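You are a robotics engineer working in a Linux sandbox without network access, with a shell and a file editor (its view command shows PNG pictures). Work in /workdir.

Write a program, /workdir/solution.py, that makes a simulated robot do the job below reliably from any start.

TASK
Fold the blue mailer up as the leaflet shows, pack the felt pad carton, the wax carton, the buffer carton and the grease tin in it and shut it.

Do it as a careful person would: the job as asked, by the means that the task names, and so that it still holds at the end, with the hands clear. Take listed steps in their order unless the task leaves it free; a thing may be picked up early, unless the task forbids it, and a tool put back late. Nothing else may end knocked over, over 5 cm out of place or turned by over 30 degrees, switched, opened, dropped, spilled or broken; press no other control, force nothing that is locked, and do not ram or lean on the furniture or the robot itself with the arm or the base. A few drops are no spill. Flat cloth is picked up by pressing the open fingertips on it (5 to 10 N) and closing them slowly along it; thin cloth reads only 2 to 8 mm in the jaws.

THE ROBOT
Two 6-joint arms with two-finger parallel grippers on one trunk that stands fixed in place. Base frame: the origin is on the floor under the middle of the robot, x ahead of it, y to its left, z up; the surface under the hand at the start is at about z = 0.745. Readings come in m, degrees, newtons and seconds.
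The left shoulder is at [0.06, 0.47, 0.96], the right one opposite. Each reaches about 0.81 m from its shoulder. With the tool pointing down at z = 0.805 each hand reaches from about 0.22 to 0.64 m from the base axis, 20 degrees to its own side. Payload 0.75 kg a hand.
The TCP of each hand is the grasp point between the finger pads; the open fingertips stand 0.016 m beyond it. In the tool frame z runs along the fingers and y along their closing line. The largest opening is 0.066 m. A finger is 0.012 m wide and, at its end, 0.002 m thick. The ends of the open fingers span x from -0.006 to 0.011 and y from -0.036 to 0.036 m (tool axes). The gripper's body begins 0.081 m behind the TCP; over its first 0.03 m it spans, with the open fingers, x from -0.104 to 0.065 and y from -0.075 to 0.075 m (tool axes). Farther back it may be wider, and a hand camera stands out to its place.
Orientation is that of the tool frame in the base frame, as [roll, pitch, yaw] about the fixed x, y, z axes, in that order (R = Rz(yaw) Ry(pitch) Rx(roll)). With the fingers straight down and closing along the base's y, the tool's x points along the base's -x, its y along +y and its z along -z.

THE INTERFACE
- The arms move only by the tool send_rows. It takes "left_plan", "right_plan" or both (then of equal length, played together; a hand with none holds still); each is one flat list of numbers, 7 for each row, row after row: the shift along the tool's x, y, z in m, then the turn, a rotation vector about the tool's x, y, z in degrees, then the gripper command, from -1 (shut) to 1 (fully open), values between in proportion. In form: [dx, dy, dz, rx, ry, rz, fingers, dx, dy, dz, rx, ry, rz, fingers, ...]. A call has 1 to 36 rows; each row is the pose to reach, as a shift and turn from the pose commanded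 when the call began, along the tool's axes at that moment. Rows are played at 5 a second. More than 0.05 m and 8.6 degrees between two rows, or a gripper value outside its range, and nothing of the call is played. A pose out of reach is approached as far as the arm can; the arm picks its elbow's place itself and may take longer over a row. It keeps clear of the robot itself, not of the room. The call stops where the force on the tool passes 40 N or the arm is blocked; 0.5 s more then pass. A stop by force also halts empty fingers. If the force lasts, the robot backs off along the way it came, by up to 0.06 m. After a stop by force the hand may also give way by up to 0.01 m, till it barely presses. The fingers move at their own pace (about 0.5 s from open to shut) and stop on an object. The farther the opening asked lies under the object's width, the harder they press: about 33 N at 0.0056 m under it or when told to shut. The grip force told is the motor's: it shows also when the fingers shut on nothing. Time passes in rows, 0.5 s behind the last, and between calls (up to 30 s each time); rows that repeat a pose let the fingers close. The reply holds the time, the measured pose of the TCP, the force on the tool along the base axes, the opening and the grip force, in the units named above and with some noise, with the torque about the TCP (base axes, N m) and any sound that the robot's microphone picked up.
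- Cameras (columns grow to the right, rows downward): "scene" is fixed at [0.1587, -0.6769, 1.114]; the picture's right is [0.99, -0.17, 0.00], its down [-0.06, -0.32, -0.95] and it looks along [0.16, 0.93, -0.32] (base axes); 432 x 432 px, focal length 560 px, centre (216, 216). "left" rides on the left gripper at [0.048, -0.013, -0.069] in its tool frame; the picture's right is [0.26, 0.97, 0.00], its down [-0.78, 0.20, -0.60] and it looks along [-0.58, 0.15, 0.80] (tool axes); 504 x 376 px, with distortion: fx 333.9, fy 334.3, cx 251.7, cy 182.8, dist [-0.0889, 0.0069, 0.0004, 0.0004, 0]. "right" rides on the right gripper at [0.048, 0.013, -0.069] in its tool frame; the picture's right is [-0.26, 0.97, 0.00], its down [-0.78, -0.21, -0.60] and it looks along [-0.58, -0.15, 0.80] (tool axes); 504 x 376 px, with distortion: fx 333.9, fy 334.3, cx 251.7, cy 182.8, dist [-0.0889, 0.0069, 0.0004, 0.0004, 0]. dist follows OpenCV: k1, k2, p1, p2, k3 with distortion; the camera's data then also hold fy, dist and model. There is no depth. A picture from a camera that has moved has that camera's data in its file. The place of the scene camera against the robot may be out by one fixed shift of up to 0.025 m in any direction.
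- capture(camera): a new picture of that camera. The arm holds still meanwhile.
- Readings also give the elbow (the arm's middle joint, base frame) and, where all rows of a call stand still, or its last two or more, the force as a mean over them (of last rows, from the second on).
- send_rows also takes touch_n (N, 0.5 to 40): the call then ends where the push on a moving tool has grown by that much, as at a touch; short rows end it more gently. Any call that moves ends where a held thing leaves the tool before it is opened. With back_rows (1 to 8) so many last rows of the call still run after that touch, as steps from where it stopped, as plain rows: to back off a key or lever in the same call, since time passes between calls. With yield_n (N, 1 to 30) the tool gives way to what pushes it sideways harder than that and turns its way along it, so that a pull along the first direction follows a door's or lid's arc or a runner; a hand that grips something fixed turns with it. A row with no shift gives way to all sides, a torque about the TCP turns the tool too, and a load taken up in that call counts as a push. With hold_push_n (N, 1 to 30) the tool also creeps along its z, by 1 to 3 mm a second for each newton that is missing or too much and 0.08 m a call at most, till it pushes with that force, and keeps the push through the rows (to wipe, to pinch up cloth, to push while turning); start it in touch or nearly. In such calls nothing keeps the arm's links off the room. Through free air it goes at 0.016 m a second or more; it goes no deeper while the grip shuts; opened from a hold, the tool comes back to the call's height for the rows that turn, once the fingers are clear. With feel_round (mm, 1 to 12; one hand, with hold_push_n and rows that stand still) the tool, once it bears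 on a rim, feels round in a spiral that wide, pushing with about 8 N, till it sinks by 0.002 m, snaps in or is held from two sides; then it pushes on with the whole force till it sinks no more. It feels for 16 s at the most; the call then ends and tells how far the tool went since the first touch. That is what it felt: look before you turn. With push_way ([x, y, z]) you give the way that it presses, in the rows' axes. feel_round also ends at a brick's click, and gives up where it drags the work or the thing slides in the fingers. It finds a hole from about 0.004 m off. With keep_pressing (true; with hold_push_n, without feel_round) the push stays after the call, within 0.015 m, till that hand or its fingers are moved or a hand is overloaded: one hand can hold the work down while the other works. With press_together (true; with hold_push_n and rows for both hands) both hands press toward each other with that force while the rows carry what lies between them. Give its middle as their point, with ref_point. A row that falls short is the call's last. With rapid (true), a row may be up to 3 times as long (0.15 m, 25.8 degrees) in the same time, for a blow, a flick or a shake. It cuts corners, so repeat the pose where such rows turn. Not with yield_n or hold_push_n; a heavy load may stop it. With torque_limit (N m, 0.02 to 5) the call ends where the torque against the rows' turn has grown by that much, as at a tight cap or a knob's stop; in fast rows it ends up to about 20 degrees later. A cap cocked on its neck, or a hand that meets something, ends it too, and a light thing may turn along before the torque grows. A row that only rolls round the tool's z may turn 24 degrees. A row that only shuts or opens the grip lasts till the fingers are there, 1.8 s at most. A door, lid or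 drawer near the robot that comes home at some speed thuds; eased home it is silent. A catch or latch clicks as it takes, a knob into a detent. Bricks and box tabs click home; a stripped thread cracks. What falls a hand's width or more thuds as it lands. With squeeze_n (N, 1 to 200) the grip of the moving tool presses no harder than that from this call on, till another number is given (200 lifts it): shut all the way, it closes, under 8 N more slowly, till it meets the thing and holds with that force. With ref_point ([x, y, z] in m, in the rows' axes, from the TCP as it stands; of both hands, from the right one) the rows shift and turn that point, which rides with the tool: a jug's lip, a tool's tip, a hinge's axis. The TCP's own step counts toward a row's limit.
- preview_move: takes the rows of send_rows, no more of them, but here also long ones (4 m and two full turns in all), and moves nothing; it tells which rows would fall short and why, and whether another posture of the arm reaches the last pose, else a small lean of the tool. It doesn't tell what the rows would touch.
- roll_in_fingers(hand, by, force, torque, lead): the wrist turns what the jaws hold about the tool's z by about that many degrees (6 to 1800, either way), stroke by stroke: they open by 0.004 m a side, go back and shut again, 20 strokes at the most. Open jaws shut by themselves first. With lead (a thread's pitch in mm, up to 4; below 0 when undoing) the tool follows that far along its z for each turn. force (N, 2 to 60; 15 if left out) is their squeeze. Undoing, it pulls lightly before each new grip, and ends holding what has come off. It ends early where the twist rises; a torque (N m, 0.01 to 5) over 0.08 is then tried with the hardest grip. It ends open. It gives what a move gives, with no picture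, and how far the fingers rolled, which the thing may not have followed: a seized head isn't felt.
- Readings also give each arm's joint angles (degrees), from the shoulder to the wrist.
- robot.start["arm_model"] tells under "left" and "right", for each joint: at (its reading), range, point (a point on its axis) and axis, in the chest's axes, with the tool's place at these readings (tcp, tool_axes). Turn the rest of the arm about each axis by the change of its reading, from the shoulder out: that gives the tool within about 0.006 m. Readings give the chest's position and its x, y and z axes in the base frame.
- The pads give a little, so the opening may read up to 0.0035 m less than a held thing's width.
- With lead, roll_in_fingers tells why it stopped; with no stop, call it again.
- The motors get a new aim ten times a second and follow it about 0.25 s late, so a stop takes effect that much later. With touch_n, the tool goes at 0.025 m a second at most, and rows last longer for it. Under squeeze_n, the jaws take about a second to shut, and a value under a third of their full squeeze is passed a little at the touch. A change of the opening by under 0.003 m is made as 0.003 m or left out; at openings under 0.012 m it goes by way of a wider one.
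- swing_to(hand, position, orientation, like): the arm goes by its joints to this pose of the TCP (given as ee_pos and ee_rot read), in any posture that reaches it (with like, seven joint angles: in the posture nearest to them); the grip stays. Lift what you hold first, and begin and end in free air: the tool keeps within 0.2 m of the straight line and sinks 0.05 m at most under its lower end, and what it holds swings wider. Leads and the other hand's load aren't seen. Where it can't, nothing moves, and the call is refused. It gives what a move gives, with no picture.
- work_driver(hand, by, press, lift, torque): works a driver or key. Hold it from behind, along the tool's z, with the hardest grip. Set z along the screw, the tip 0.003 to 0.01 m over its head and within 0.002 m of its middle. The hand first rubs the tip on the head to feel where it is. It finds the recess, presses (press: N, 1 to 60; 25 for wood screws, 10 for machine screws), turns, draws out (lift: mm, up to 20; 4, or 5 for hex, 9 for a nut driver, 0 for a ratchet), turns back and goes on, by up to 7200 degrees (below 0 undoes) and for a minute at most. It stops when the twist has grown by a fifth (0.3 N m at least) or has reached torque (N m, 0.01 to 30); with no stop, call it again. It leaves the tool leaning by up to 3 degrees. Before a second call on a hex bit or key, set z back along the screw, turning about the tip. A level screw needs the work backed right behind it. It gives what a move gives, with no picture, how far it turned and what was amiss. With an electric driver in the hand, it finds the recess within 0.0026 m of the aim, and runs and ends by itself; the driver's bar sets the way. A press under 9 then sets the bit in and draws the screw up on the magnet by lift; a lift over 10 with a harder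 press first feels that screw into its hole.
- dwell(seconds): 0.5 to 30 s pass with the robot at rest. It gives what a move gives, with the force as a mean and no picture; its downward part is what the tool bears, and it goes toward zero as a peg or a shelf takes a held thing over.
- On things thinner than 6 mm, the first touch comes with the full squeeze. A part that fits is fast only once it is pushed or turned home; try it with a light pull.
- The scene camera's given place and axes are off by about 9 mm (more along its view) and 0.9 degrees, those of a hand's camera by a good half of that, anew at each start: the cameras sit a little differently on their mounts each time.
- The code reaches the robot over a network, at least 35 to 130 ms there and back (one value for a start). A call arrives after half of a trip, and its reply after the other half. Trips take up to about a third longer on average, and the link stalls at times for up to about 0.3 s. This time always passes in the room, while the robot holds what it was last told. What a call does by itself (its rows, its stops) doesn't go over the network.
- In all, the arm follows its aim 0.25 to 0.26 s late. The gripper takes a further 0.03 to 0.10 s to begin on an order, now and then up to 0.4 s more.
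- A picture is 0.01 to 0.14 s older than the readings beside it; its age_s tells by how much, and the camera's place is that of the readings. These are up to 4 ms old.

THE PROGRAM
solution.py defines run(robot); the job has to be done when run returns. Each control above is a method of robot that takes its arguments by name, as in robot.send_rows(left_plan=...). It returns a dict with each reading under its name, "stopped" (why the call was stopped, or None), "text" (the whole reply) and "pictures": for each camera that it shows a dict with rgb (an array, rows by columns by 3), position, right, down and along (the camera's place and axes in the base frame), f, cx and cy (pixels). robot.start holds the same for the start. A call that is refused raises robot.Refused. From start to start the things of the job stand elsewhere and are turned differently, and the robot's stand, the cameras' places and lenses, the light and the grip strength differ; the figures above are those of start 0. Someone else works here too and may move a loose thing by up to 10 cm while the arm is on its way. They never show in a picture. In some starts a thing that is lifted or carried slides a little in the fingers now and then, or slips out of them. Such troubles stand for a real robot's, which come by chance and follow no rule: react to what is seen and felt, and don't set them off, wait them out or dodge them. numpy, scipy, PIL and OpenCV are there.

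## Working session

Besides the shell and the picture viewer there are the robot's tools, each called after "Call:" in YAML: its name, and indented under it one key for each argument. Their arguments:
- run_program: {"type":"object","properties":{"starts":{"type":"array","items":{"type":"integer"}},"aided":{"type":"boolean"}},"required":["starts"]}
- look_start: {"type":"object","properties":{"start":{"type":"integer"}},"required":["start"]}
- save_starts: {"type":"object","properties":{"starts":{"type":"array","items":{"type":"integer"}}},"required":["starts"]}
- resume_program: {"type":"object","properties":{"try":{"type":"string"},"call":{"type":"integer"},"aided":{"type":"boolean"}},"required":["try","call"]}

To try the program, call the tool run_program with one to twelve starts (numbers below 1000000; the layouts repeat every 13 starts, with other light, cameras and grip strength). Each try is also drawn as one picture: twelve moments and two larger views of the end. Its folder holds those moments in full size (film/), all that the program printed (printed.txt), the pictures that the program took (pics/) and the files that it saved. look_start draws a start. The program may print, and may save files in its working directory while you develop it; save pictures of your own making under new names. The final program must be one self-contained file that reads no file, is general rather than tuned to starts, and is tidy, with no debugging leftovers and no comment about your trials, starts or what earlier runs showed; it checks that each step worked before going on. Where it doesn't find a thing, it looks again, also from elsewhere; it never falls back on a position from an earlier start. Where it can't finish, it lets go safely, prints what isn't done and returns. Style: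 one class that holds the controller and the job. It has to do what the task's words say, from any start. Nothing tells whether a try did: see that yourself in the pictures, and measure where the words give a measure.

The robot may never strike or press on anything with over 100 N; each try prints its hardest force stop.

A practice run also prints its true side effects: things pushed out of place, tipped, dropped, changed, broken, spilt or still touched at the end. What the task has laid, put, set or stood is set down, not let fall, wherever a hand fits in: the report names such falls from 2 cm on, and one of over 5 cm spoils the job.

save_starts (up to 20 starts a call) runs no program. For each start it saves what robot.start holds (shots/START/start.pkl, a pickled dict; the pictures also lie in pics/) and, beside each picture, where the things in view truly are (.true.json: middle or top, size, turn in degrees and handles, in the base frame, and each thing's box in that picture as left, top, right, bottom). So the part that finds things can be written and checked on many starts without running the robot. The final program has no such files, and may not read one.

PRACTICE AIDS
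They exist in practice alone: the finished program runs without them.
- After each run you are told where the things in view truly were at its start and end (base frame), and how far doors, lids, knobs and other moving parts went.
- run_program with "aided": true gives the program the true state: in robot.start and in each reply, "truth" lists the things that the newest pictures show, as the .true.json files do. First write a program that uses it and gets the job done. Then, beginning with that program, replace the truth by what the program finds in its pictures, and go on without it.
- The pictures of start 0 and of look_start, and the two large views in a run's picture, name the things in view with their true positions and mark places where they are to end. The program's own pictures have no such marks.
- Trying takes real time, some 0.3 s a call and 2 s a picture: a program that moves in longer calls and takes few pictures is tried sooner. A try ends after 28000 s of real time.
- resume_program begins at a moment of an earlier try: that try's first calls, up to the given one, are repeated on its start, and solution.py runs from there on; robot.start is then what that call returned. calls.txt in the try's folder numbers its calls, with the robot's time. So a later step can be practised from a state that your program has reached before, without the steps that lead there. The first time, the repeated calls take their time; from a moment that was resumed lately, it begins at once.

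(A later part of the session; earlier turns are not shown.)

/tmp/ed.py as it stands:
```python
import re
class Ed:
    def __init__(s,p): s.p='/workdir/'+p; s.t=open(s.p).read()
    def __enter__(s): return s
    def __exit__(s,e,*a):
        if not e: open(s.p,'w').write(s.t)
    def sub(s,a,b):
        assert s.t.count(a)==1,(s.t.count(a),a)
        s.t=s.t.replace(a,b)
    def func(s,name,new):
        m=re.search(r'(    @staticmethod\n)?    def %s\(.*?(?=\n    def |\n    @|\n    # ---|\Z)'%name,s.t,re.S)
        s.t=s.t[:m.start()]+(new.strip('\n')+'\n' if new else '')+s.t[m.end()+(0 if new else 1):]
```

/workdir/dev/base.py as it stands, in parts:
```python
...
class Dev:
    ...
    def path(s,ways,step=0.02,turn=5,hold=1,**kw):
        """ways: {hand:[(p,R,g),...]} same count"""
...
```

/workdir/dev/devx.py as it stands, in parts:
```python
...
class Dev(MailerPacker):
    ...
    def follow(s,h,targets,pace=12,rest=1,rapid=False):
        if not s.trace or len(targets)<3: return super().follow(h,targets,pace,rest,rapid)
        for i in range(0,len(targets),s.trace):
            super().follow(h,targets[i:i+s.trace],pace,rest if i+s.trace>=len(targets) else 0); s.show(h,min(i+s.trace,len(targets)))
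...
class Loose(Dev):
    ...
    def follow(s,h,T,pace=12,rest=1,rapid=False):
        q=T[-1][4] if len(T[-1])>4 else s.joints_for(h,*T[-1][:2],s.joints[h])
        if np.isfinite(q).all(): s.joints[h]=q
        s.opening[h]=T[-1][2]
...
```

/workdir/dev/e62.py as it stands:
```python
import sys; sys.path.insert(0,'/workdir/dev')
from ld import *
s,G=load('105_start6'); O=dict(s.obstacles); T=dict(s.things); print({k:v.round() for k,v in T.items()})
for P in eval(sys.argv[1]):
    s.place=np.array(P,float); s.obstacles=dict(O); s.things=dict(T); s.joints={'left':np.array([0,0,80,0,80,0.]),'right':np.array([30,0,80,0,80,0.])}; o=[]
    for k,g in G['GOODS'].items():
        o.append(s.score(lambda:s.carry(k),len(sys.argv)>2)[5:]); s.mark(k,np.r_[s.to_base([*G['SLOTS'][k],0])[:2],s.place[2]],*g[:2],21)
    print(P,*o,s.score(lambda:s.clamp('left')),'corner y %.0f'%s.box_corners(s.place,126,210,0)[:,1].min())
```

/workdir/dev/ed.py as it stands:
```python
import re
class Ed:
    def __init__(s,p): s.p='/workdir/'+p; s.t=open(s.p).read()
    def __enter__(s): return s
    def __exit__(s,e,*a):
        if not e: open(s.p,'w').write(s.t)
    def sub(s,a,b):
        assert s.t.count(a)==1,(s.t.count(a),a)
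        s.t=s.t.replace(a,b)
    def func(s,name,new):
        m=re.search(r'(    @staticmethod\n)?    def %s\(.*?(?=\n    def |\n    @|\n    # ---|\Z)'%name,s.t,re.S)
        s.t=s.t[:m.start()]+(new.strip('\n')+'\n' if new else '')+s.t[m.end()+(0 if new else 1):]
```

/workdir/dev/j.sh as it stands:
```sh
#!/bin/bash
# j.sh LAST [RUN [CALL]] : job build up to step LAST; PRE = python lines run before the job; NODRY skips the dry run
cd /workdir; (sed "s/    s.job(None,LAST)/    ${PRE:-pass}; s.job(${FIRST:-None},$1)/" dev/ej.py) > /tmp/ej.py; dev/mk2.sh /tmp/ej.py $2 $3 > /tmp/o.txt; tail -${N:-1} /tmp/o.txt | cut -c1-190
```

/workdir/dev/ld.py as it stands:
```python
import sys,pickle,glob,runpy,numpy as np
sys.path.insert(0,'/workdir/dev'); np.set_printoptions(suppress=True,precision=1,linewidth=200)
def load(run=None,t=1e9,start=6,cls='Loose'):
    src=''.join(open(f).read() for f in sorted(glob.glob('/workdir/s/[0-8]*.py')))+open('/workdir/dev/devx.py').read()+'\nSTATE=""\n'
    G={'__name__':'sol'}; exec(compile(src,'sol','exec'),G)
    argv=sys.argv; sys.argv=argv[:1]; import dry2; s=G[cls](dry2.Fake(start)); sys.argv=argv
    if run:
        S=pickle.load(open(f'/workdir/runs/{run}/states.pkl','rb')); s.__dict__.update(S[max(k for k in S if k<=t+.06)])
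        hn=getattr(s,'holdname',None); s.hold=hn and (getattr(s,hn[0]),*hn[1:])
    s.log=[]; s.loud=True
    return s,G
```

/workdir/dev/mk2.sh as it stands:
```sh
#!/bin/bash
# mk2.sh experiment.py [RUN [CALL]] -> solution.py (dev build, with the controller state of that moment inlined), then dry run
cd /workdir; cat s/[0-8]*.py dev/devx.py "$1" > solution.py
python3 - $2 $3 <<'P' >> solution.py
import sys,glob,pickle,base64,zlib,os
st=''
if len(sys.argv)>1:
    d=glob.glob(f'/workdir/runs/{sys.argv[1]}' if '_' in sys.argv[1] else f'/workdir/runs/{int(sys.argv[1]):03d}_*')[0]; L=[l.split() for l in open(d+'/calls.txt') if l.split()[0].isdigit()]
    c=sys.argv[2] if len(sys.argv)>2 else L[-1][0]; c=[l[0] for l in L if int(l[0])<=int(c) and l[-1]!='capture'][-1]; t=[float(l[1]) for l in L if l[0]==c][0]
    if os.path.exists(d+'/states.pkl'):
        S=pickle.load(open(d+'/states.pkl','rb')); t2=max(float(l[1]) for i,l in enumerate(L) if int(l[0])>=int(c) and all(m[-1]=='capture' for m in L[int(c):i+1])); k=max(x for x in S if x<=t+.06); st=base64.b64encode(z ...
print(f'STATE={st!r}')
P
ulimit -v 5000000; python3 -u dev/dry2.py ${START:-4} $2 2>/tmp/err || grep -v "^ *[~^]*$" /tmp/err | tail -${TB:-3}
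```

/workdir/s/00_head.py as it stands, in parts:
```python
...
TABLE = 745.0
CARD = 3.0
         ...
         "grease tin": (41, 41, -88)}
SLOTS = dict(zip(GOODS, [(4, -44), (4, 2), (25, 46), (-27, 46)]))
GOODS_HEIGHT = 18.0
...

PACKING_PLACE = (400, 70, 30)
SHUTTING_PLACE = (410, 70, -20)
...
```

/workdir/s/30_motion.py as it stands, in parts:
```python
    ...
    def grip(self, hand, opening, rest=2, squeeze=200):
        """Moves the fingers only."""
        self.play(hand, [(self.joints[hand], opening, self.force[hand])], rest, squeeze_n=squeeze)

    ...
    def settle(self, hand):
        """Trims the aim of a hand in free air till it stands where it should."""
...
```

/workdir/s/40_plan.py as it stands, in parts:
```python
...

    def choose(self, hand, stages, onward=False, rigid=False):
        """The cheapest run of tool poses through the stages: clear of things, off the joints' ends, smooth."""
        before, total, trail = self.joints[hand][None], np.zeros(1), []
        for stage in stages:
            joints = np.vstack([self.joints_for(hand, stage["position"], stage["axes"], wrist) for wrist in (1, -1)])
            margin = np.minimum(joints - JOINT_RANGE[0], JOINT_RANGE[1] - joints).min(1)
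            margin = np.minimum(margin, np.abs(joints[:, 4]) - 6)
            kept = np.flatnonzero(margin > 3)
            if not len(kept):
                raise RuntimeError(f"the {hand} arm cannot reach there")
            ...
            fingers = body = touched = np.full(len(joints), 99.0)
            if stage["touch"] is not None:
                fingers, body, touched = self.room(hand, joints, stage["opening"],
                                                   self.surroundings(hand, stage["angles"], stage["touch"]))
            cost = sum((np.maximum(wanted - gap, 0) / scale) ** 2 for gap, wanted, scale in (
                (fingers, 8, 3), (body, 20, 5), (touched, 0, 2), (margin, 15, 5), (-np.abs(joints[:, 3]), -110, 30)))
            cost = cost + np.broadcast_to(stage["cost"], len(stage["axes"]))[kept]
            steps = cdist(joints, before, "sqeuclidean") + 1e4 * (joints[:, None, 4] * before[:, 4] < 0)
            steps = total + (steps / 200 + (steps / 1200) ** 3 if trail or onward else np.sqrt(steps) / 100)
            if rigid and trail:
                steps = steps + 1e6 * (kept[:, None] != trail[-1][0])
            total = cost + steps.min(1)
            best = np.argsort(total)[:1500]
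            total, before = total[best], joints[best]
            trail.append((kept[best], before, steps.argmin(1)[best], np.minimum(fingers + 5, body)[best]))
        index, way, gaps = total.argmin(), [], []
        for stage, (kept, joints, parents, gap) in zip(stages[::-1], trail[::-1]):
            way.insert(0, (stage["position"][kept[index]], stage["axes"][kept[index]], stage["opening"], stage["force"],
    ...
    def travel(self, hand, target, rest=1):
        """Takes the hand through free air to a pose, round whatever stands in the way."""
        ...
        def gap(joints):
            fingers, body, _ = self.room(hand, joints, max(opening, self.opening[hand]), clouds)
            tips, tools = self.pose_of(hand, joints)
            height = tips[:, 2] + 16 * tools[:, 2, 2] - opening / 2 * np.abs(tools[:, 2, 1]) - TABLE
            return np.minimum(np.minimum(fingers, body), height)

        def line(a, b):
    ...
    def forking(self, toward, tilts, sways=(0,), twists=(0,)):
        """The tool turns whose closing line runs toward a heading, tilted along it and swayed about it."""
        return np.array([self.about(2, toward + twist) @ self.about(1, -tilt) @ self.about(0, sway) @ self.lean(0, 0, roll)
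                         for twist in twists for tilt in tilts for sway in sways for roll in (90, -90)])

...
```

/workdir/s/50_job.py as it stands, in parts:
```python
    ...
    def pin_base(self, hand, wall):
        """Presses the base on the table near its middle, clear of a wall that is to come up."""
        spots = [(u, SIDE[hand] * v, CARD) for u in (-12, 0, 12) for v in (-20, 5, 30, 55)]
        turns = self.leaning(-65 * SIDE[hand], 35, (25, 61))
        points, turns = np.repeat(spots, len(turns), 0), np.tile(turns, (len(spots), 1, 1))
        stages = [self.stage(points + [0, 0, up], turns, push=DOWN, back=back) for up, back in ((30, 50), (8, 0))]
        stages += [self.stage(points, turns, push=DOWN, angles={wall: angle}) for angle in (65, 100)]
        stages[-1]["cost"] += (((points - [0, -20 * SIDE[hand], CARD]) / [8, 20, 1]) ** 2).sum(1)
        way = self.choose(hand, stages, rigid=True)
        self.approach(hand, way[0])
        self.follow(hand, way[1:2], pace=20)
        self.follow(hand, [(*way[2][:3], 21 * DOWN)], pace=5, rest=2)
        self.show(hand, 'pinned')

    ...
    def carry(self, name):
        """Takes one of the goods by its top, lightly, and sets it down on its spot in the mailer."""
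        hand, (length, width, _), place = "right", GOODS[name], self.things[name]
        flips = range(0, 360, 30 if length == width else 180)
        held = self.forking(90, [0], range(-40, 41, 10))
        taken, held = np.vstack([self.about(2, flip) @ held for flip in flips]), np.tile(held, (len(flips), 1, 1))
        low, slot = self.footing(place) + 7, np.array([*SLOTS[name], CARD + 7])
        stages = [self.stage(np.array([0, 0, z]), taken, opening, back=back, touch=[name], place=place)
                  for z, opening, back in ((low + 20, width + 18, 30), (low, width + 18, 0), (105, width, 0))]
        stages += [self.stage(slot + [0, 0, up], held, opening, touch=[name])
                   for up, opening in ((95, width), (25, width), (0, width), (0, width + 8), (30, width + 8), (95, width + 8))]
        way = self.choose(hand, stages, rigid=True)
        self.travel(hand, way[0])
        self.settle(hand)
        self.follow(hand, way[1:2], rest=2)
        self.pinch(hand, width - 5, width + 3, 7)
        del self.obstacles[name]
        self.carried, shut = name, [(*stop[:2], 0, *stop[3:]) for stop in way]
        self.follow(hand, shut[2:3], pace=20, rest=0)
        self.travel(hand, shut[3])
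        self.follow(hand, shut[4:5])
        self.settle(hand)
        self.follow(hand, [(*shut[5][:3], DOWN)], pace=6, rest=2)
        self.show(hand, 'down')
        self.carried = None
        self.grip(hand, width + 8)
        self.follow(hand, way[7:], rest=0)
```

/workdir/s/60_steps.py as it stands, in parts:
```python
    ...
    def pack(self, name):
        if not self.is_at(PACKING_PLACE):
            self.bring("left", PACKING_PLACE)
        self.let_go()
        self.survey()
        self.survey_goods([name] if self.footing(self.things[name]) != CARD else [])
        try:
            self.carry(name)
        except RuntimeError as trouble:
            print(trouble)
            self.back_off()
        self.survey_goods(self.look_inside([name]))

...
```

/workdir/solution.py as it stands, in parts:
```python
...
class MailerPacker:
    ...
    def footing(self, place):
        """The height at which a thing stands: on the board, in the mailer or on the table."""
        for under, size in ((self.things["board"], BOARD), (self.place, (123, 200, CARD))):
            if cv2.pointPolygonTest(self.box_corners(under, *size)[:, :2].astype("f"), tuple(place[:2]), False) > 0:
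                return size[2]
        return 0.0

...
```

```bash
cd /workdir && cat s/47_goods.py dev/devx.py dev/ej.py
```

```text
    def find_goods(self, view, name, height):
        """The place of one of the goods in a picture, if it is seen whole, standing at that height; else None."""
        length, width, tint = GOODS[name]
        red, green, blue = np.moveaxis(np.log((view["rgb"] + 6) / TABLE_TINT), 2, 0)
        hue = (red - green + 1j * (blue - green)) * np.exp(-1j * np.radians(tint))
        mask = (hue.real > 0.35) & (np.abs(np.angle(hue, True)) < 20) & (view["rgb"].max(2) > 35)
        count, labels = cv2.connectedComponents(self.grow(mask, 4).astype(np.uint8))
        for label in range(1, count):
            blob = mask & (labels == label)
            if blob.sum() > 150:
                spots = self.land(view, self.rays(view, blob), height + GOODS_HEIGHT * (1 if length == width else 0.5))
                middle, size, heading = cv2.minAreaRect(spots.astype("f"))
                excess = np.sort(size) - [width, length]
                if excess.min() > -8 and excess.max() < 14:
                    return np.array([*middle, heading + 90 * (size[0] < size[1])])
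        return None

    def box_corners(self, place, length, width, height):
        return self.to_base([(u * length / 2, v * width / 2, height) for u, v in ((1, 1), (-1, 1), (-1, -1), (1, -1))], place)

    def find_board(self, view, middle):
        """Searches a top view round a point for the board, a rectangle darker than the table; None if it is not there."""
        position, axes = self.camera_pose(view)
        grid = np.stack(np.meshgrid(*middle[:, None] + np.arange(-250, 251, 2), [TABLE + BOARD[2]]), -1).reshape(-1, 3)
        pixels = cv2.projectPoints((grid - position) @ axes, np.zeros(3), np.zeros(3), view["lens"], view["dist"])[0]
        red, green, blue = np.moveaxis(view["rgb"], 2, 0)
        shade = np.where(self.grow((red > 1.15 * blue + 3) & (red > 45), -2), np.log(green + 6), np.nan)
        top = cv2.remap(shade, pixels.reshape(251, 251, 2).astype("f"), None, cv2.INTER_LINEAR, borderValue=np.nan)
        length, width, best = BOARD[0] // 2, BOARD[1] // 2, (0.35, None)
        for heading in range(0, 180, 2):
            turn = cv2.getRotationMatrix2D((125, 125), heading, 1)
            rises = np.gradient(cv2.warpAffine(top, turn, top.shape, borderValue=np.nan))
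            sides, ends = (cv2.blur(np.nan_to_num(np.clip(rise / 0.06, -1, 1)), size)
                           for rise, size in zip(rises, ((length, 2), (2, width))))
            score = (np.roll(sides, -width // 2, 0) - np.roll(sides, width // 2, 0)
                     + np.roll(ends, -length // 2, 1) - np.roll(ends, length // 2, 1))[70:181, 70:181] / 4
            _, most, _, cell = cv2.minMaxLoc(score)
            if most > best[0]:
                best = (most, np.r_[middle + 2 * (np.array(cell) - 55) @ turn[:, :2], heading])
        return best[1]

    def mark(self, name, place, length, width, height):
        """Notes where a thing stands, and its top as an obstacle."""
        self.things[name] = place
        self.obstacles[name] = self.to_base([(u, v, height) for u in np.linspace(-length / 2, length / 2, length // 12 + 2)
                                             for v in np.linspace(-width / 2, width / 2, width // 12 + 2)], place)

    def footing(self, place):
        """The height at which a thing stands: on the board, in the mailer or on the table."""
        for under, size in ((self.things["board"], BOARD), (self.place, (123, 200, CARD))):
            if cv2.pointPolygonTest(self.box_corners(under, *size)[:, :2].astype("f"), tuple(place[:2]), False) > 0:
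                return size[2]
        return 0.0

    def find_table_end(self, view):
        """Notes how far to the right a picture shows the table to go."""
        colour = np.log((view["rgb"] + 6) / TABLE_TINT)
        wood = self.largest(self.grow(np.abs(colour - colour[..., 1:2]).max(2) < 0.1, -3) & (view["rgb"].max(2) > 60))
        if wood.sum() > 5000:
            self.table_end = min(self.table_end, np.percentile(self.land(view, self.rays(view, wood, 3000), 0)[:, 1], 1))

    def survey_goods(self, names):
        """Finds the board and these goods, looking round for them if they are not where they were."""
        known = [self.things["board"][:2]] if "board" in self.things else []
        missing = {"board", *names}
        for spot in known + [(450, -200), (560, -280), (500, -80), (350, -120), (380, -320), (620, -150)]:
            for _ in range(2):
                view = self.look_from("right", self.lookouts("right", spot, (330, 380), slants=(0, 25)))
                self.find_table_end(view)
                found = [place[:2] for name in GOODS if (place := self.find_goods(view, name, BOARD[2])) is not None]
                board = self.find_board(view, np.mean(found or [spot], 0))
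                if board is not None and "board" in missing and np.linalg.norm(board[:2] - spot) < 50:
                    self.mark("board", board, *BOARD)
                    missing.remove("board")
                if "board" not in missing or (board is None and not found):
                    break
                spot = np.mean(found, 0) if board is None else board[:2]
            for name in sorted(missing) if "board" not in missing else ():
                place = self.find_goods(view, name, BOARD[2])
                place = place if place is None else self.find_goods(view, name, self.footing(place))
                if place is not None:
                    self.mark(name, place, *GOODS[name][:2], self.footing(place) + GOODS_HEIGHT)
                    missing.remove(name)
            if not missing:
                return
        raise RuntimeError(f"not found: {', '.join(sorted(missing))}")

import pickle,time,sys,copy,base64,zlib
KEEP=('offset','mount','balance','things','holder','home','spots','table_end','step','holdname','eye','bias','slack','force','opening','sent','joints','place','angles','obstacles')
ABBR={'front wall':'fw','back wall':'bw','lid':'lid','flap':'flap','base':'base'}
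for sd in HANDS:
    for k,v in {'back ear':'be','front ear':'fe','wing':'w','outer wall':'ow','wall top':'wt','inner wall':'iw'}.items(): ABBR[sd+' '+k]=sd[0]+v
FULL={v:k for k,v in ABBR.items()}
def tname(n): return 'base' if n=='blue mailer' else n[12:].replace('lid wing','wing').replace('tuck ','') if n.startswith('blue mailer') else None
CEN={'base':(0,0),'back wall':(94.1,0),'front wall':(-93.9,0),'lid':(186.5,0),'flap':(275.5,0)}
for sd,sg in SIDE.items():
    for k,v in {'back ear':(92.6,127.6),'front ear':(-92.6,127.6),'wing':(187,116.3),'outer wall':(0,135.9),'wall top':(0,171.7),'inner wall':(0,207.1)}.items(): CEN[sd+' '+k]=(v[0],sg*v[1])
class Dev(MailerPacker):
    def __init__(s,robot):
        if STATE: pics=robot.start.get('pictures'); robot.start['pictures']={h:'x' for h in HANDS}
        super().__init__(robot)
        if STATE: robot.start['pictures']=pics
        s.caps=[]; s.seen={}; s.fake=type(robot).__name__=='Fake'; np.set_printoptions(suppress=True,linewidth=200)
        s.states={}; s.trace=False; s.obs=[]
        if s.fake: robot.owner=s
        s.step=-1
        if STATE:
            s.__dict__.update(pickle.loads(zlib.decompress(base64.b64decode(STATE)))); hn=getattr(s,'holdname',None); s.hold=hn and (getattr(s,hn[0]),*hn[1:]); s.keep()
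        if STATE and s.fake:
            robot.q={h:s.joints[h] for h in HANDS}; robot.c={h:[s.sent[h][0]/1000,s.sent[h][1]] for h in HANDS}; robot.g={h:s.opening[h]/33-1 for h in HANDS}; s.last=robot.rep()
    def truth(s):
        T={tname(t['name']):t for t in s.last.get('truth') or []}
        s.tru={**getattr(s,'tru',{}),**{k:t['now'] for k,t in T.items() if k in PANELS and 'now' in t}}
        return {k:t['now'] for k,t in T.items() if k in PANELS and 'now' in t},(np.array([T['base']['centre'][0]*1000,T['base']['centre'][1]*1000,T['base']['yaw']+90]) if 'base' in T else None)
    def view(s,c,data=None):
        if data=='x': return {'pose':None}
        if data is not None: return super().view(c,data)
        r=s.robot.capture(camera=c); s.last={**s.last,'truth':r.get('truth')}; v=super().view(c,r['pictures'][c])
        v['truth']=s.truth(); v['t']=s.last['time_s']; s.keep()
        return v
    def observe(s,views,hinges=()):
        if s.fake: return True
        rec=dict(views=[{**{k:x for k,x in v.items() if k!='rays'},'rgb':cv2.imencode('.png',v['rgb'].clip(0,255).astype(np.uint8))[1]} for v in views],hinges=hinges,place=s.place.copy(),angles=dict(s.angles),offset=copy.deepcopy(s.offset),mount=copy.deepcopy(s.mount))
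        ok=super().observe(views,hinges); A={}; P=None
        for v in views: A.update(v['truth'][0]); P=v['truth'][1] if v['truth'][1] is not None else P
        rec.update(true=A,trueplace=P,outplace=s.place.copy(),out=dict(s.angles)); s.obs.append(rec); s.keep()
        print('@%.0f obs%d'%(s.last['time_s'],len(s.obs)-1),'%.2f'%s.discord(s.mailer_misfit(views)),'%.0f,%.0f,%.0f'%tuple(s.place),'' if P is None else 'e%.0f,%.0f,%.0f'%tuple(s.place-P),*['%s=%.0f'%(ABBR[k],a)+('(%.0f)'%A[k] if k in A and abs(A[k]-a)>2.5 else '' if k in A else '?') for k,a in s.angles.items() if k in hinges or abs(A.get(k,a)-a)>4 or abs(a-rec['angles'][k])>4])
        return ok
    def keep(s):
        s.holdname=s.hold and (s.hold[0].__name__,*s.hold[1:])
        s.states[s.last['time_s']]=copy.deepcopy({k:getattr(s,k) for k in KEEP if hasattr(s,k)})
    def play(s,*a,**k):
        try: super().play(*a,**k)
        finally: s.keep()
    def follow(s,h,targets,pace=12,rest=1,rapid=False):
        if not s.trace or len(targets)<3: return super().follow(h,targets,pace,rest,rapid)
        for i in range(0,len(targets),s.trace):
            super().follow(h,targets[i:i+s.trace],pace,rest if i+s.trace>=len(targets) else 0); s.show(h,min(i+s.trace,len(targets)))
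    def cal4(s):
        s.offset={'left':np.array([0.68,0.65,-0.65,-3.04,1.9,-1.74]),'right':np.array([2.5,1.68,-1.55,-7.36,0.78,-2.97])}
    def at(s,x,y,hd,**A): s.place=np.array([x,y,hd],float); s.angles.update({FULL[k]:v for k,v in A.items()})
    def rehome(s,dz=8):
        for h in HANDS:
            p,R=s.pose_of(h,s.read_joints(h)); q=s.joints_for(h,p+[0,0,dz],R,s.read_joints(h)); p,R=s.aim(h,q,np.zeros(3))
            s.opening[h]=min(66,s.last[h+'_width']*1000)
            s.last=s.robot.swing_to(hand=h,position=(p/1000).tolist(),orientation=Rotation.from_matrix(R).as_euler('xyz',degrees=True).tolist(),like=np.insert(q,2,0).tolist()); s.sent[h]=(p,R); s.joints[h]=q
    def cap(s,c,tag=''):
        r=s.robot.capture(camera=c); s.caps.append(dict(cam=c,tag=tag,pic=r['pictures'][c],truth=r.get('truth'),read={k:v for k,v in s.last.items() if k not in('pictures','truth','arm_model')},place=s.place.copy(),angles=dict(s.angles))); s.last={**s.last,'truth':r.get('truth')}; s.keep(); return r
    def sync(s,pose=True):
        T={tname(t['name']):t for t in s.last.get('truth') or []}; T={k:t for k,t in T.items() if k in PANELS}
        for k,t in T.items():
            if 'now' in t: s.angles[k]=t['now']
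        def known(k): return k=='base' or (k in T and known(PANELS[k][0]))
        F=s.fold(s.angles); K=[k for k in T if known(k) and (k=='base' or T[k]['centre'][2]<.80)]
        if len(K)<3 or not pose: return
        A=np.array([F[k][0]@[*CEN[k],1.5]+F[k][1] for k in K])[:,:2]; B=np.array([T[k]['centre'][:2] for k in K])*1000; a=A-A.mean(0); b=B-B.mean(0)
        hd=np.degrees(np.arctan2((a[:,0]*b[:,1]-a[:,1]*b[:,0]).sum(),(a*b).sum())); s.place=np.array([*(B.mean(0)-s.about(2,hd)[:2,:2]@A.mean(0)),hd])
    def ang(s):
        o=''
        for t in s.last.get('truth') or []:
            k=tname(t['name'])
            if k=='base' and s.seen.get('M')!=(t['centre'],t['yaw'],t['tilt']): s.seen['M']=(t['centre'],t['yaw'],t['tilt']); o+=' M%d,%d,%g'%(t['centre'][0]*1000,t['centre'][1]*1000,t['yaw']+90)+(' t%g'%t['tilt'] if t['tilt'] else '')
            if k in ABBR and 'now' in t and abs(t['now']-s.seen.get(k,0))>1: s.seen[k]=t['now']; o+=' %s=%.0f'%(ABBR[k],t['now'])
        return o
    def show(s,h,tag=''):
        if s.fake: return
        e=(s.pose_of(h,s.read_joints(h))[0]-s.pose_of(h,s.joints[h])[0])@s.about(2,s.place[2]); f=lambda v:','.join('%.0f'%x for x in v)
        print(*(['@%.1f'%s.last['time_s']] if isinstance(tag,str) else []),tag,h[0],f(s.fingertip(h)),'e',f(e),'F',f(np.array(s.last.get(h+'_mean force',s.last[h+'_force']))@s.about(2,s.place[2])),'w%.1f'%(s.last[h+'_width']*1000),s.ang(),*[l for l in s.last['text'].split('\n') if 'sound' in l.lower() or 'click' in l or 'heard' in l])
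    def choose(s,hand,stages,*a,**k):
        s.stg=stages; return super().choose(hand,stages,*a,**k)
    def worst(s,hand,stop,stage):
        other=HANDS[hand=='left']; C={**s.obstacles,other:s.hand_cloud(other,s.joints[other],s.opening[other])}
        for n,(R,t) in s.fold({**s.angles,**(stage['angles'] or {})}).items():
            p=s.panel_points[n]@R.T+t; C[ABBR[n]]=s.to_base(p[p[:,2]>6])
        o=[]
        for n,p in C.items():
            if len(p):
                l=(p-stop[0])@stop[1]*[1,SIDE[hand],1]; f,b=s.hand_distance(*l.T,stop[2]); o+=[(b.min(),n+':b%s'%np.round(l[b.argmin()]).astype(int))]+([] if FULL.get(n,n) in stage['touch'] else [(f.min()+5,n+':f')])
        return ' '.join('%s %.0f'%(n,g) for g,n in sorted(o)[:2])
    def note(s,hand,way,gaps,cost):
        if not s.fake: return
        def d(R):
            R=s.about(2,-s.place[2])@R; az=np.degrees(np.arctan2(R[1,2],R[0,2])); t=np.degrees(np.arccos(min(1,-R[2,2]))); M=s.lean(az,t,0).T@R
            return '%.0f/%.0f/%.0f'%(az,t,-np.degrees(np.arctan2(M[1,0],M[0,0])))
        print(sys._getframe(3).f_code.co_name[:9],hand[0],'q5 %.0f'%way[0][4][4],'cost %.0f'%cost,'gap',*['%.0f'%min(g,40) for g in gaps],'|',*[d(way[i][1]) for i in sorted({0,len(way)//3,2*len(way)//3,len(way)-1})],*([s.worst(hand,way[np.argmin(gaps)],s.stg[np.argmin(gaps)])] if min(gaps)<10 else []))
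    def pinch(s,h,a,b,sq=200):
        if s.fake: return s.grip(h,0,3,sq)
        return super().pinch(h,a,b,sq)
    def survey_goods(s,n):
        if s.fake: return
        super().survey_goods(n); T={t['name'].replace('spares ',''):t for t in s.last.get('truth') or []}
        print('@%.0f board'%s.last['time_s'],s.things['board'].round(),'end %.0f'%s.table_end,*[k[:4]+str((s.things[k][:2]-np.array(T[k]['centre'][:2])*1000).round()) for k in ['board',*n] if k in T])
    def note_trouble(s):
        import traceback
        print('   at',*['%s:%d'%(f.name,f.lineno) for f in traceback.extract_tb(sys.exc_info()[2])[1:] if f.name not in('<lambda>',)])
        if s.fake or getattr(s,'strict',False): raise KeyboardInterrupt
    def job(s,first=None,last=99):
        if s.step<0: s.lay_out(); s.step=0; s.keep()
        first=s.step if first is None else first
        for i,st in enumerate(s.steps()):
            if first<=i<=last:
                s.step=i; print('==',i,st[0],'@%.0f'%s.last['time_s']); s.see_to(*st)
def run(robot):
    s=Dev(robot)
    try: exp(s)
    except (RuntimeError,KeyboardInterrupt) as e:
        print('ERR',e); s.cap('scene'); print(s.ang())
        if s.fake: raise
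    finally: pickle.dump(s.obs,open('obs.pkl','wb')); pickle.dump(s.states,open('states.pkl','wb')); pickle.dump(s.caps,open('caps.pkl','wb')); pickle.dump([({}, {k:v for k,v in s.last.items() if k!='pictures'})],open('log.pkl','wb'))
def explain(s,hand,stage):
    J=s.joints_for(hand,stage['position'],stage['axes'],1)
    for i,q in enumerate(J):
        R=s.about(2,-s.place[2])@stage['axes'][i]
        print('f',np.round(R[:,2],2),'cam',np.round(R[:,0],2),'q',np.round(q),s.worst(hand,(stage['position'][i],stage['axes'][i],stage['opening']),stage))
class Loose(Dev):
    """Plans only: hands jump to their targets."""
    def read_joints(s,h): return s.joints[h] if hasattr(s,'joints') and h in s.joints and hasattr(s,'log') else super().read_joints(h)
    def play(s,h,rows,rest=1,**k): s.joints[h],s.opening[h],s.force[h]=rows[-1]
    def follow(s,h,T,pace=12,rest=1,rapid=False):
        q=T[-1][4] if len(T[-1])>4 else s.joints_for(h,*T[-1][:2],s.joints[h])
        if np.isfinite(q).all(): s.joints[h]=q
        s.opening[h]=T[-1][2]
    def travel(s,h,t,rest=1): s.follow(h,[t])
    def note(s,hand,way,gaps,cost):
        if s.loud: super().note(hand,way,gaps,cost)
        s.log.append((sys._getframe(2).f_code.co_name if sys._getframe(2).f_code.co_name!='choose' else sys._getframe(3).f_code.co_name,cost,min(gaps)))
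    def score(s,f,loud=False):
        s.log=[]; s.loud=loud
        try: f()
        except RuntimeError as e: s.log.append(('X',999,-99))
        return ' '.join('%s:%.0f/%.0f'%(n[:4],c,g) for n,c,g in s.log if n!='park')
def exp(s):
    if s.fake:
        s.seek_blank=lambda:s.at(360,341,26); s.calibrate=lambda n:True; s.table_end=-400; s.mark('board',np.array([453,-15,-11.]),*BOARD)
        def sg(n):
            b=s.things['board']
            for (k,g),(u,v) in zip(GOODS.items(),((-98,0),(-30,0),(36,0),(106,42))):
                if k in n: s.mark(k,np.r_[s.to_base([u,v,0],b)[:2],b[2]+90],*g[:2],27)
            s.mark('board',b,*BOARD)
        s.survey_goods=sg
        pe=s.pry_ear
        def pry(h,e,p): pe(h,e,p); s.angles[f'{h} {e} ear']=12
        s.pry_ear=pry; ck=s.click_side
        def cl(h): ck(h); s.clicked=True
        s.click_side=cl
        def li(n):
            for k in n: s.mark(k,np.r_[s.to_base([*SLOTS[k],0])[:2],s.place[2]],*GOODS[k][:2],21)
            return []
        s.look_inside=li
    s.job(None,LAST)
```

```bash
cd /workdir && cat > /tmp/p.py <<'EOF'
import sys; sys.path.insert(0,'/workdir/dev')
from ed import Ed
with Ed('s/40_plan.py') as e:
    e.sub('''def choose(self, hand, stages, onward=False, rigid=False):
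        """The cheapest run of tool poses through the stages: clear of things, off the joints' ends, smooth."""''',
'''def choose(self, hand, stages, onward=False, rigid=False, leap=None):
        """The cheapest run of tool poses through the stages: clear of things, off the joints' ends, smooth.

        onward starts from the hand's present pose; rigid keeps one choice throughout; leap is a stage reached through free air.
        """''')
    e.sub('''            steps = total + (steps / 200 + (steps / 1200) ** 3 if trail or onward else np.sqrt(steps) / 100)
''','''            if len(trail) == leap:
                steps = total + steps / 2000
            else:
                steps = total + (steps / 200 + (steps / 1200) ** 3 if trail or onward else np.sqrt(steps) / 100)
''')
    e.sub('''np.abs(tools[:, 2, 1]) - TABLE
''','''np.abs(tools[:, 2, 1]) - TABLE
            height = height - 75 * bool(self.carried)
''')
with Ed('s/50_job.py') as e:
    e.sub("held = self.forking(90, [0], range(-40, 41, 10))","held = self.forking(90, [0], range(-35, 36, 5))")
    e.sub('''        way = self.choose(hand, stages, rigid=True)
        self.travel(hand, way[0])
        self.settle(hand)
        self.follow(hand, way[1:2], rest=2)''','''        way = self.choose(hand, stages, rigid=True, leap=3)
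        self.travel(hand, way[0])
        self.settle(hand)
        self.follow(hand, way[1:2], rest=2)''')
with Ed('s/00_head.py') as e:
    e.sub("[(4, -44), (4, 2), (25, 46), (-27, 46)]","[(4, 42), (4, -1), (24, -43), (-27, -43)]")
EOF
python3 /tmp/p.py; sed -i "s/    print(P,\*o,s.score/    s.joints['right']=np.array([0,0,80,0,80,0.]); print(P,*o,s.score/" dev/e62.py; python3 dev/e62.py "[(x,y,h) for x in (320,360,400) for y,h in ((15,0),(25,15),(30,30))]"; python3 dev/e62.py "[(360,25,15)]" 1
```

```text
{'board': array([ 455., -197.,  172.]), 'buffer carton': array([ 423., -185.,   83.]), 'felt pad carton': array([ 557., -204.,   83.]), 'grease tin': array([ 347., -215.,   68.]), 'wax carton': array([ 489., -194.,   83.])}
(320, 15, 0) 86/1 65/1 101/1 31/1 clam:6/25 corner y -90
(320, 25, 15) 97/1 75/1 88/1 29/1 clam:10/13 corner y -93
(320, 30, 30) 102/-2 52/1 81/0 29/1 clam:20/13 corner y -92
(360, 15, 0) 62/1 61/0 80/0 29/1 clam:4/24 corner y -90
(360, 25, 15) 62/1 55/1 80/0 29/1 clam:6/25 corner y -93
(360, 30, 30) 65/1 62/0 81/0 29/1 clam:19/16 corner y -92
(400, 15, 0) 73/1 62/0 80/0 30/1 clam:4/24 corner y -90
(400, 25, 15) 66/1 62/0 80/0 30/1 clam:5/24 corner y -93
(400, 30, 30) 66/1 62/0 78/1 30/1 clam:14/18 corner y -92
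{'board': array([ 455., -197.,  172.]), 'buffer carton': array([ 423., -185.,   83.]), 'felt pad carton': array([ 557., -204.,   83.]), 'grease tin': array([ 347., -215.,   68.]), 'wax carton': array([ 489., -194.,   83.])}
choose r q5 58 cost 62 gap 31 9 40 18 12 4 1 11 18 | 68/20/0 -0/20/0 -0/20/0 -0/20/0 lwt:f 2 liw:f 2
choose r q5 84 cost 55 gap 13 8 28 12 12 4 1 14 12 | -112/15/0 -0/15/0 -0/15/0 -0/15/0 felt pad carton:f 3 lid:b[ 79 -13 -53] 14
choose r q5 -35 cost 80 gap 28 8 40 16 11 2 0 11 16 | 68/30/0 -0/30/0 -0/30/0 -0/30/0 wax carton:f 2 riw:f 7
choose r q5 50 cost 29 gap 40 10 40 22 18 5 1 18 22 | 0/0/-7 0/0/0 0/0/0 0/0/0 wax carton:f 3 riw:f 8
(360, 25, 15) 62/1 55/1 80/0 29/1 clam:6/25 corner y -93
```

```bash
cd /workdir && cat > /tmp/p.py <<'EOF'
import sys; sys.path.insert(0,'/workdir/dev')
from ed import Ed
with Ed('s/50_job.py') as e:
    e.sub("low, slot = self.footing(place) + 7, np.array([*SLOTS[name], CARD + 7])","low, slot = self.footing(place) + 8, np.array([*SLOTS[name], CARD + 8])")
    e.sub("(0, width + 8), (30, width + 8), (95, width + 8))]","(0, width + 4), (30, width + 4), (95, width + 4))]")
    e.sub("self.grip(hand, width + 8)","self.grip(hand, width + 4)")
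with Ed('s/00_head.py') as e:
    e.sub("PACKING_PLACE = (400, 70, 30)","PACKING_PLACE = (375, 35, 10)")
EOF
python3 /tmp/p.py; python3 dev/e62.py "[(375,35,10),(390,50,4),(360,50,16),(390,40,-15),(360,40,-15)]"; START=6 N=40 PRE="s.strict=1" FIRST=12 dev/j.sh 15 105_start6 637
```

```text
{'board': array([ 455., -197.,  172.]), 'buffer carton': array([ 423., -185.,   83.]), 'felt pad carton': array([ 557., -204.,   83.]), 'grease tin': array([ 347., -215.,   68.]), 'wax carton': array([ 489., -194.,   83.])}
(375, 35, 10) 60/3 47/3 70/3 23/4 clam:5/24 corner y -79
(390, 50, 4) /-99 45/3 71/3 24/4 clam:4/24 corner y -59
(360, 50, 16) 66/3 31/3 71/3 24/4 clam:6/25 corner y -68
(390, 40, -15) /-99 54/3 72/3 24/3 clam:3/16 corner y -78
(360, 40, -15) /-99 33/3 72/3 23/4 clam:3/16 corner y -78
== 12 felt pad carton packed @1179
park l q5 -29 cost 0 gap 40 | -56/58/1
park r q5 68 cost 0 gap 38 | 74/61/-9
clamp l q5 35 cost 6 gap 38 27 27 | -90/20/0 -90/20/0 -90/20/0
park r q5 68 cost 0 gap 38 | 74/61/-9
park r q5 77 cost 0 gap 25 | 98/63/-18
park l q5 48 cost 0 gap 33 | -86/41/46
park r q5 77 cost 0 gap 25 | 98/63/-18
carry r q5 34 cost 110 gap 2 -1 12 24 10 3 3 11 24 | 69/25/0 -0/25/0 -0/25/0 -0/25/0 fw:f 0 riw:f 4
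== 13 wax carton packed @1179
park l q5 48 cost 0 gap 33 | -86/41/46
park r q5 90 cost 0 gap 27 | 80/10/-120
carry r q5 -34 cost 315 gap -16 -15 -7 32 14 4 2 17 32 | 69/30/-0 -0/30/0 -0/30/0 -0/30/0 rw:b[-11 -52 -97] -14 rw:f -5
== 14 buffer carton packed @1179
park l q5 48 cost 0 gap 33 | -86/41/46
park r q5 65 cost 1 gap 37 | 35/14/-90
carry r q5 -42 cost 316 gap -16 -23 -6 15 12 3 3 12 15 | 69/30/-0 -0/30/0 -0/30/0 -0/30/0 rw:b[  -6   14 -134] -21 lid:b[ 26  33 -86] -5
== 15 grease tin packed @1179
park l q5 48 cost 0 gap 33 | -86/41/46
park r q5 43 cost 0 gap 40 | 35/28/-60
carry r q5 46 cost 206 gap -3 -0 4 33 -3 -7 -7 0 32 | 39/30/180 -0/30/180 -0/30/180 -0/30/180 fw:f -6 wax carton:f 3
dry ok: robot 178 s, cpu 6.5 s, max rotvec step 8.2state at 1178.9 for 105_start6 call 637 time 1178.9
```

```bash
cd /workdir && sed -i "s/PACKING_PLACE = (375, 35, 10)/PACKING_PLACE = (360, 33, 13)/" s/00_head.py && sed -i "s/s.table_end=-400; s.mark('board',np.array(\[453,-15,-11.\]),\*BOARD)/s.table_end=-400\n        if 'board' not in s.things: s.mark('board',np.array([453,-15,-11.]),*BOARD)/" dev/ej.py && python3 dev/e62.py "[(375,51,7),(345,15,19)]"; START=6 N=40 PRE="s.strict=1" FIRST=12 dev/j.sh 15 105_start6 637 | grep -v park
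```

```text
{'board': array([ 455., -197.,  172.]), 'buffer carton': array([ 423., -185.,   83.]), 'felt pad carton': array([ 557., -204.,   83.]), 'grease tin': array([ 347., -215.,   68.]), 'wax carton': array([ 489., -194.,   83.])}
(375, 51, 7) 79/3 34/3 71/3 24/4 clam:5/24 corner y -61
(345, 15, 19) 70/3 48/3 70/3 22/3 clam:8/21 corner y -105
== 12 felt pad carton packed @1179
clamp l q5 35 cost 6 gap 38 27 27 | -90/20/0 -90/20/0 -90/20/0
carry r q5 56 cost 58 gap 31 9 40 18 12 4 3 12 18 | 69/20/0 -0/20/0 -0/20/0 -0/20/0 lwt:f 4 liw:f 4
== 13 wax carton packed @1179
carry r q5 89 cost 36 gap 12 9 25 18 14 4 3 18 18 | -111/20/0 -0/20/0 -0/20/0 -0/20/0 felt pad carton:f 4 fw:f 19
== 14 buffer carton packed @1179
carry r q5 -35 cost 72 gap 28 8 40 15 12 3 3 12 15 | 69/30/0 -0/30/0 -0/30/0 -0/30/0 wax carton:f 4 row:b[-41 -62 -73] 8
== 15 grease tin packed @1179
carry r q5 49 cost 23 gap 40 12 40 22 18 5 4 21 22 | 0/0/-21 0/0/-0 0/0/-0 0/0/-0 wax carton:f 5 riw:f 10
dry ok: robot 164 s, cpu 6.6 s, max rotvec step 8.0state at 1178.9 for 105_start6 call 637 time 1178.9
```

```bash
cd /workdir && sed -i 's/            self.bring("left", PACKING_PLACE)/            self.bring(self.holder or "left", PACKING_PLACE)/' s/60_steps.py && START=6 N=40 PRE="s.strict=1" FIRST=12 dev/j.sh 15 105_start6 637 | grep -v park | head -4
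```

```text
== 12 felt pad carton packed @1179
carry r q5 56 cost 58 gap 31 9 40 18 12 4 3 12 18 | 69/20/0 -0/20/0 -0/20/0 -0/20/0 lwt:f 4 liw:f 4
== 13 wax carton packed @1179
carry r q5 89 cost 36 gap 12 9 25 18 14 4 3 18 18 | -111/20/0 -0/20/0 -0/20/0 -0/20/0 felt pad carton:f 4 lid:b[ 84  -1 -45] 19state at 1178.9 for 105_start6 call 637 time 1178.9
```

Call:
resume_program:
  try: "105_start6"
  call: 637
  aided: true

```text
start 6: the program ran to its end; ended at 1322 s after 91 calls; force stops 0; side effects: spares kit was pushed out of place; spare buffers is still touched; picture: runs/106_start6/film.png
truly, at the start (base frame, m): blue mailer middle [0.36, 0.341, 0.746], turned -64.0 degrees; felt pad carton middle [0.549, -0.035, 0.763], turned -101.0 degrees; blue mailer inside top [0.364, 0.343, 0.748], turned -64.0 degrees; wax carton middle [0.483, -0.021, 0.763], turned -101.0 degrees; buffer carton middle [0.418, -0.008, 0.763], turned -101.0 degrees; grease tin middle [0.341, -0.036, 0.763], turned -101.0 degrees; spares board middle [0.453, -0.015, 0.749], turned -101.0 degrees; blue mailer right inner wall middle [0.453, 0.156, 0.746], turned to 0.0 degrees (shut 90.0, open 0.0); blue mailer right front ear middle [0.334, 0.186, 0.746], turned to -0.0 degrees (shut 90.0, open 0.0); blue mailer front wall middle [0.276, 0.3, 0.746], turned to 0.0 degrees (shut 90.0, open 0.0); blue mailer right wall top middle [0.437, 0.188, 0.746], turned to 0.0 degrees (shut 90.0, open 0.0); blue mailer back wall middle [0.444, 0.383, 0.746], turned to -0.0 degrees (shut 90.0, open 0.0); blue mailer left outer wall middle [0.299, 0.463, 0.746], turned to 0.0 degrees (shut 90.0, open 0.0); blue mailer right outer wall middle [0.421, 0.22, 0.746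], turned to 0.0 degrees (shut 90.0, open 0.0); blue mailer left front ear middle [0.22, 0.414, 0.746], turned to -0.0 degrees (shut 90.0, open 0.0); blue mailer left back ear middle [0.386, 0.497, 0.746], turned to 0.0 degrees (shut 90.0, open 0.0)
truly, at the end (base frame, m): blue mailer middle [0.347, 0.037, 0.746], turned -75.0 degrees; felt pad carton middle [0.336, 0.078, 0.757], turned -165.0 degrees; blue mailer inside top [0.351, 0.038, 0.748], turned -75.0 degrees; wax carton middle [0.355, 0.037, 0.757], turned 15.0 degrees; buffer carton middle [0.523, -0.038, 1.05], turned -121.0 degrees; grease tin middle [0.348, -0.218, 0.763], turned -98.0 degrees; blue mailer tuck flap middle [0.41, 0.053, 0.96], turned to -1.2 degrees (shut 90.0, open 0.0); blue mailer left lid wing middle [0.378, 0.165, 0.872], turned to 1.2 degrees (shut 90.0, open 0.0); blue mailer right lid wing middle [0.437, -0.06, 0.872], turned to 1.3 degrees (shut 90.0, open 0.0); blue mailer left wall top middle [0.322, 0.134, 0.812], turned to 79.8 degrees (shut 90.0, open 0.0); blue mailer left front ear middle [0.289, 0.125, 0.778], turned to 89.6 degrees (shut 90.0, open 0.0); blue mailer left outer wall middle [0.321, 0.137, 0.779], turned to 89.7 degrees (shut 90.0, open 0.0); blue mailer left inner wall middle [0.323, 0.13, 0.781], turned to 99.4 degrees (shut 90.0, open 0.0); blue mailer lid middle [0.408, 0.053, 0.871], turned to -0.2 degrees (shut 90.0, open 0.0); blue mailer front wall middle [0.287, 0.021, 0.779], turned to 89.3 degrees (shut 90.0, open 0.0); blue mailer right wall top middle [0.373, -0.06, 0.812], turned to 80.2 degrees (shut 90.0, open 0.0)
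truly, parts that move: blue mailer right inner wall turns from 90 (shut) to 0 (open) degrees: 0 at the start, 0 to 99.1 on the way, 99.1 at the end; blue mailer right front ear turns from 90 (shut) to 0 (open) degrees: -0 at the start, -0 to 89.6 on the way, 89.6 at the end; blue mailer front wall turns from 90 (shut) to 0 (open) degrees: 0 at the start, 0 to 89.4 on the way, 89.3 at the end; blue mailer right wall top turns from 90 (shut) to 0 (open) degrees: 0 at the start, 0 to 80.2 on the way, 80.2 at the end; blue mailer back wall turns from 90 (shut) to 0 (open) degrees: -0 at the start, -0 to 89.3 on the way, 89.3 at the end; blue mailer left outer wall turns from 90 (shut) to 0 (open) degrees: 0 at the start, 0 to 90.4 on the way, 89.7 at the end; blue mailer right outer wall turns from 90 (shut) to 0 (open) degrees: 0 at the start, 0 to 89.6 on the way, 89.6 at the end; blue mailer left front ear turns from 90 (shut) to 0 (open) degrees: -0 at the start, -0 to 89.6 on the way, 89.6 at the end
== 12 felt pad carton packed @1179
@1186 obs0 0.12 353,36,13 e2,-0,-1 low=95(90) lwt=89(80) liw=89(100)
@1195 obs1 0.15 348,38,15 e1,1,-0 lwt=91(80) liw=91(99)
@1199 board [ 456. -197.  172.] end -304 boar[-3.  1.] felt[2. 6.]
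@1209.7 pinch r 144,-287,16 e 3,1,-1 F -1,-1,3 w41.2  M347,37,15 lw=1 lwt=80 flap=-1 rw=1 rbe=90 lfe=90 liw=99 low=90
@1231.8 down r 4,41,11 e -0,-1,-0 F 1,0,3 w41.2  fw=89 bw=89 riw=99 row=90
@1243 board [ 457. -191.  172.] end -304
== 13 wax carton packed @1243
@1249 obs2 0.14 348,39,15 e1,2,-0 lwt=91(80) liw=91(99)
@1253 board [ 456. -195.  172.] end -304 boar[-3.  3.] wax [1. 5.]
@1265.8 pinch r 77,-262,19 e 1,-1,2 F 1,1,3 w25.4  rwt=80
@1280.2 down r 6,-0,12 e 2,1,1 F 1,-0,3 w25.4 
@1290 board [ 456. -191.  172.] end -304
== 14 buffer carton packed @1290
@1295 obs3 0.14 348,40,15 e1,3,-0 lwt=90(80) liw=91(99)
@1300 board [ 480. -197.  174.] end -304 boar[21.  1.] buff[-0.  5.]
@1316.4 pinch r 23,-238,18 e 6,-2,1 F -3,-1,3 w39.2 
buffer carton packed: it found no way there; nothing moved
   at pack:1496 carry:1286 travel:485 swing:327 call:68 _answer:54
ERR
```

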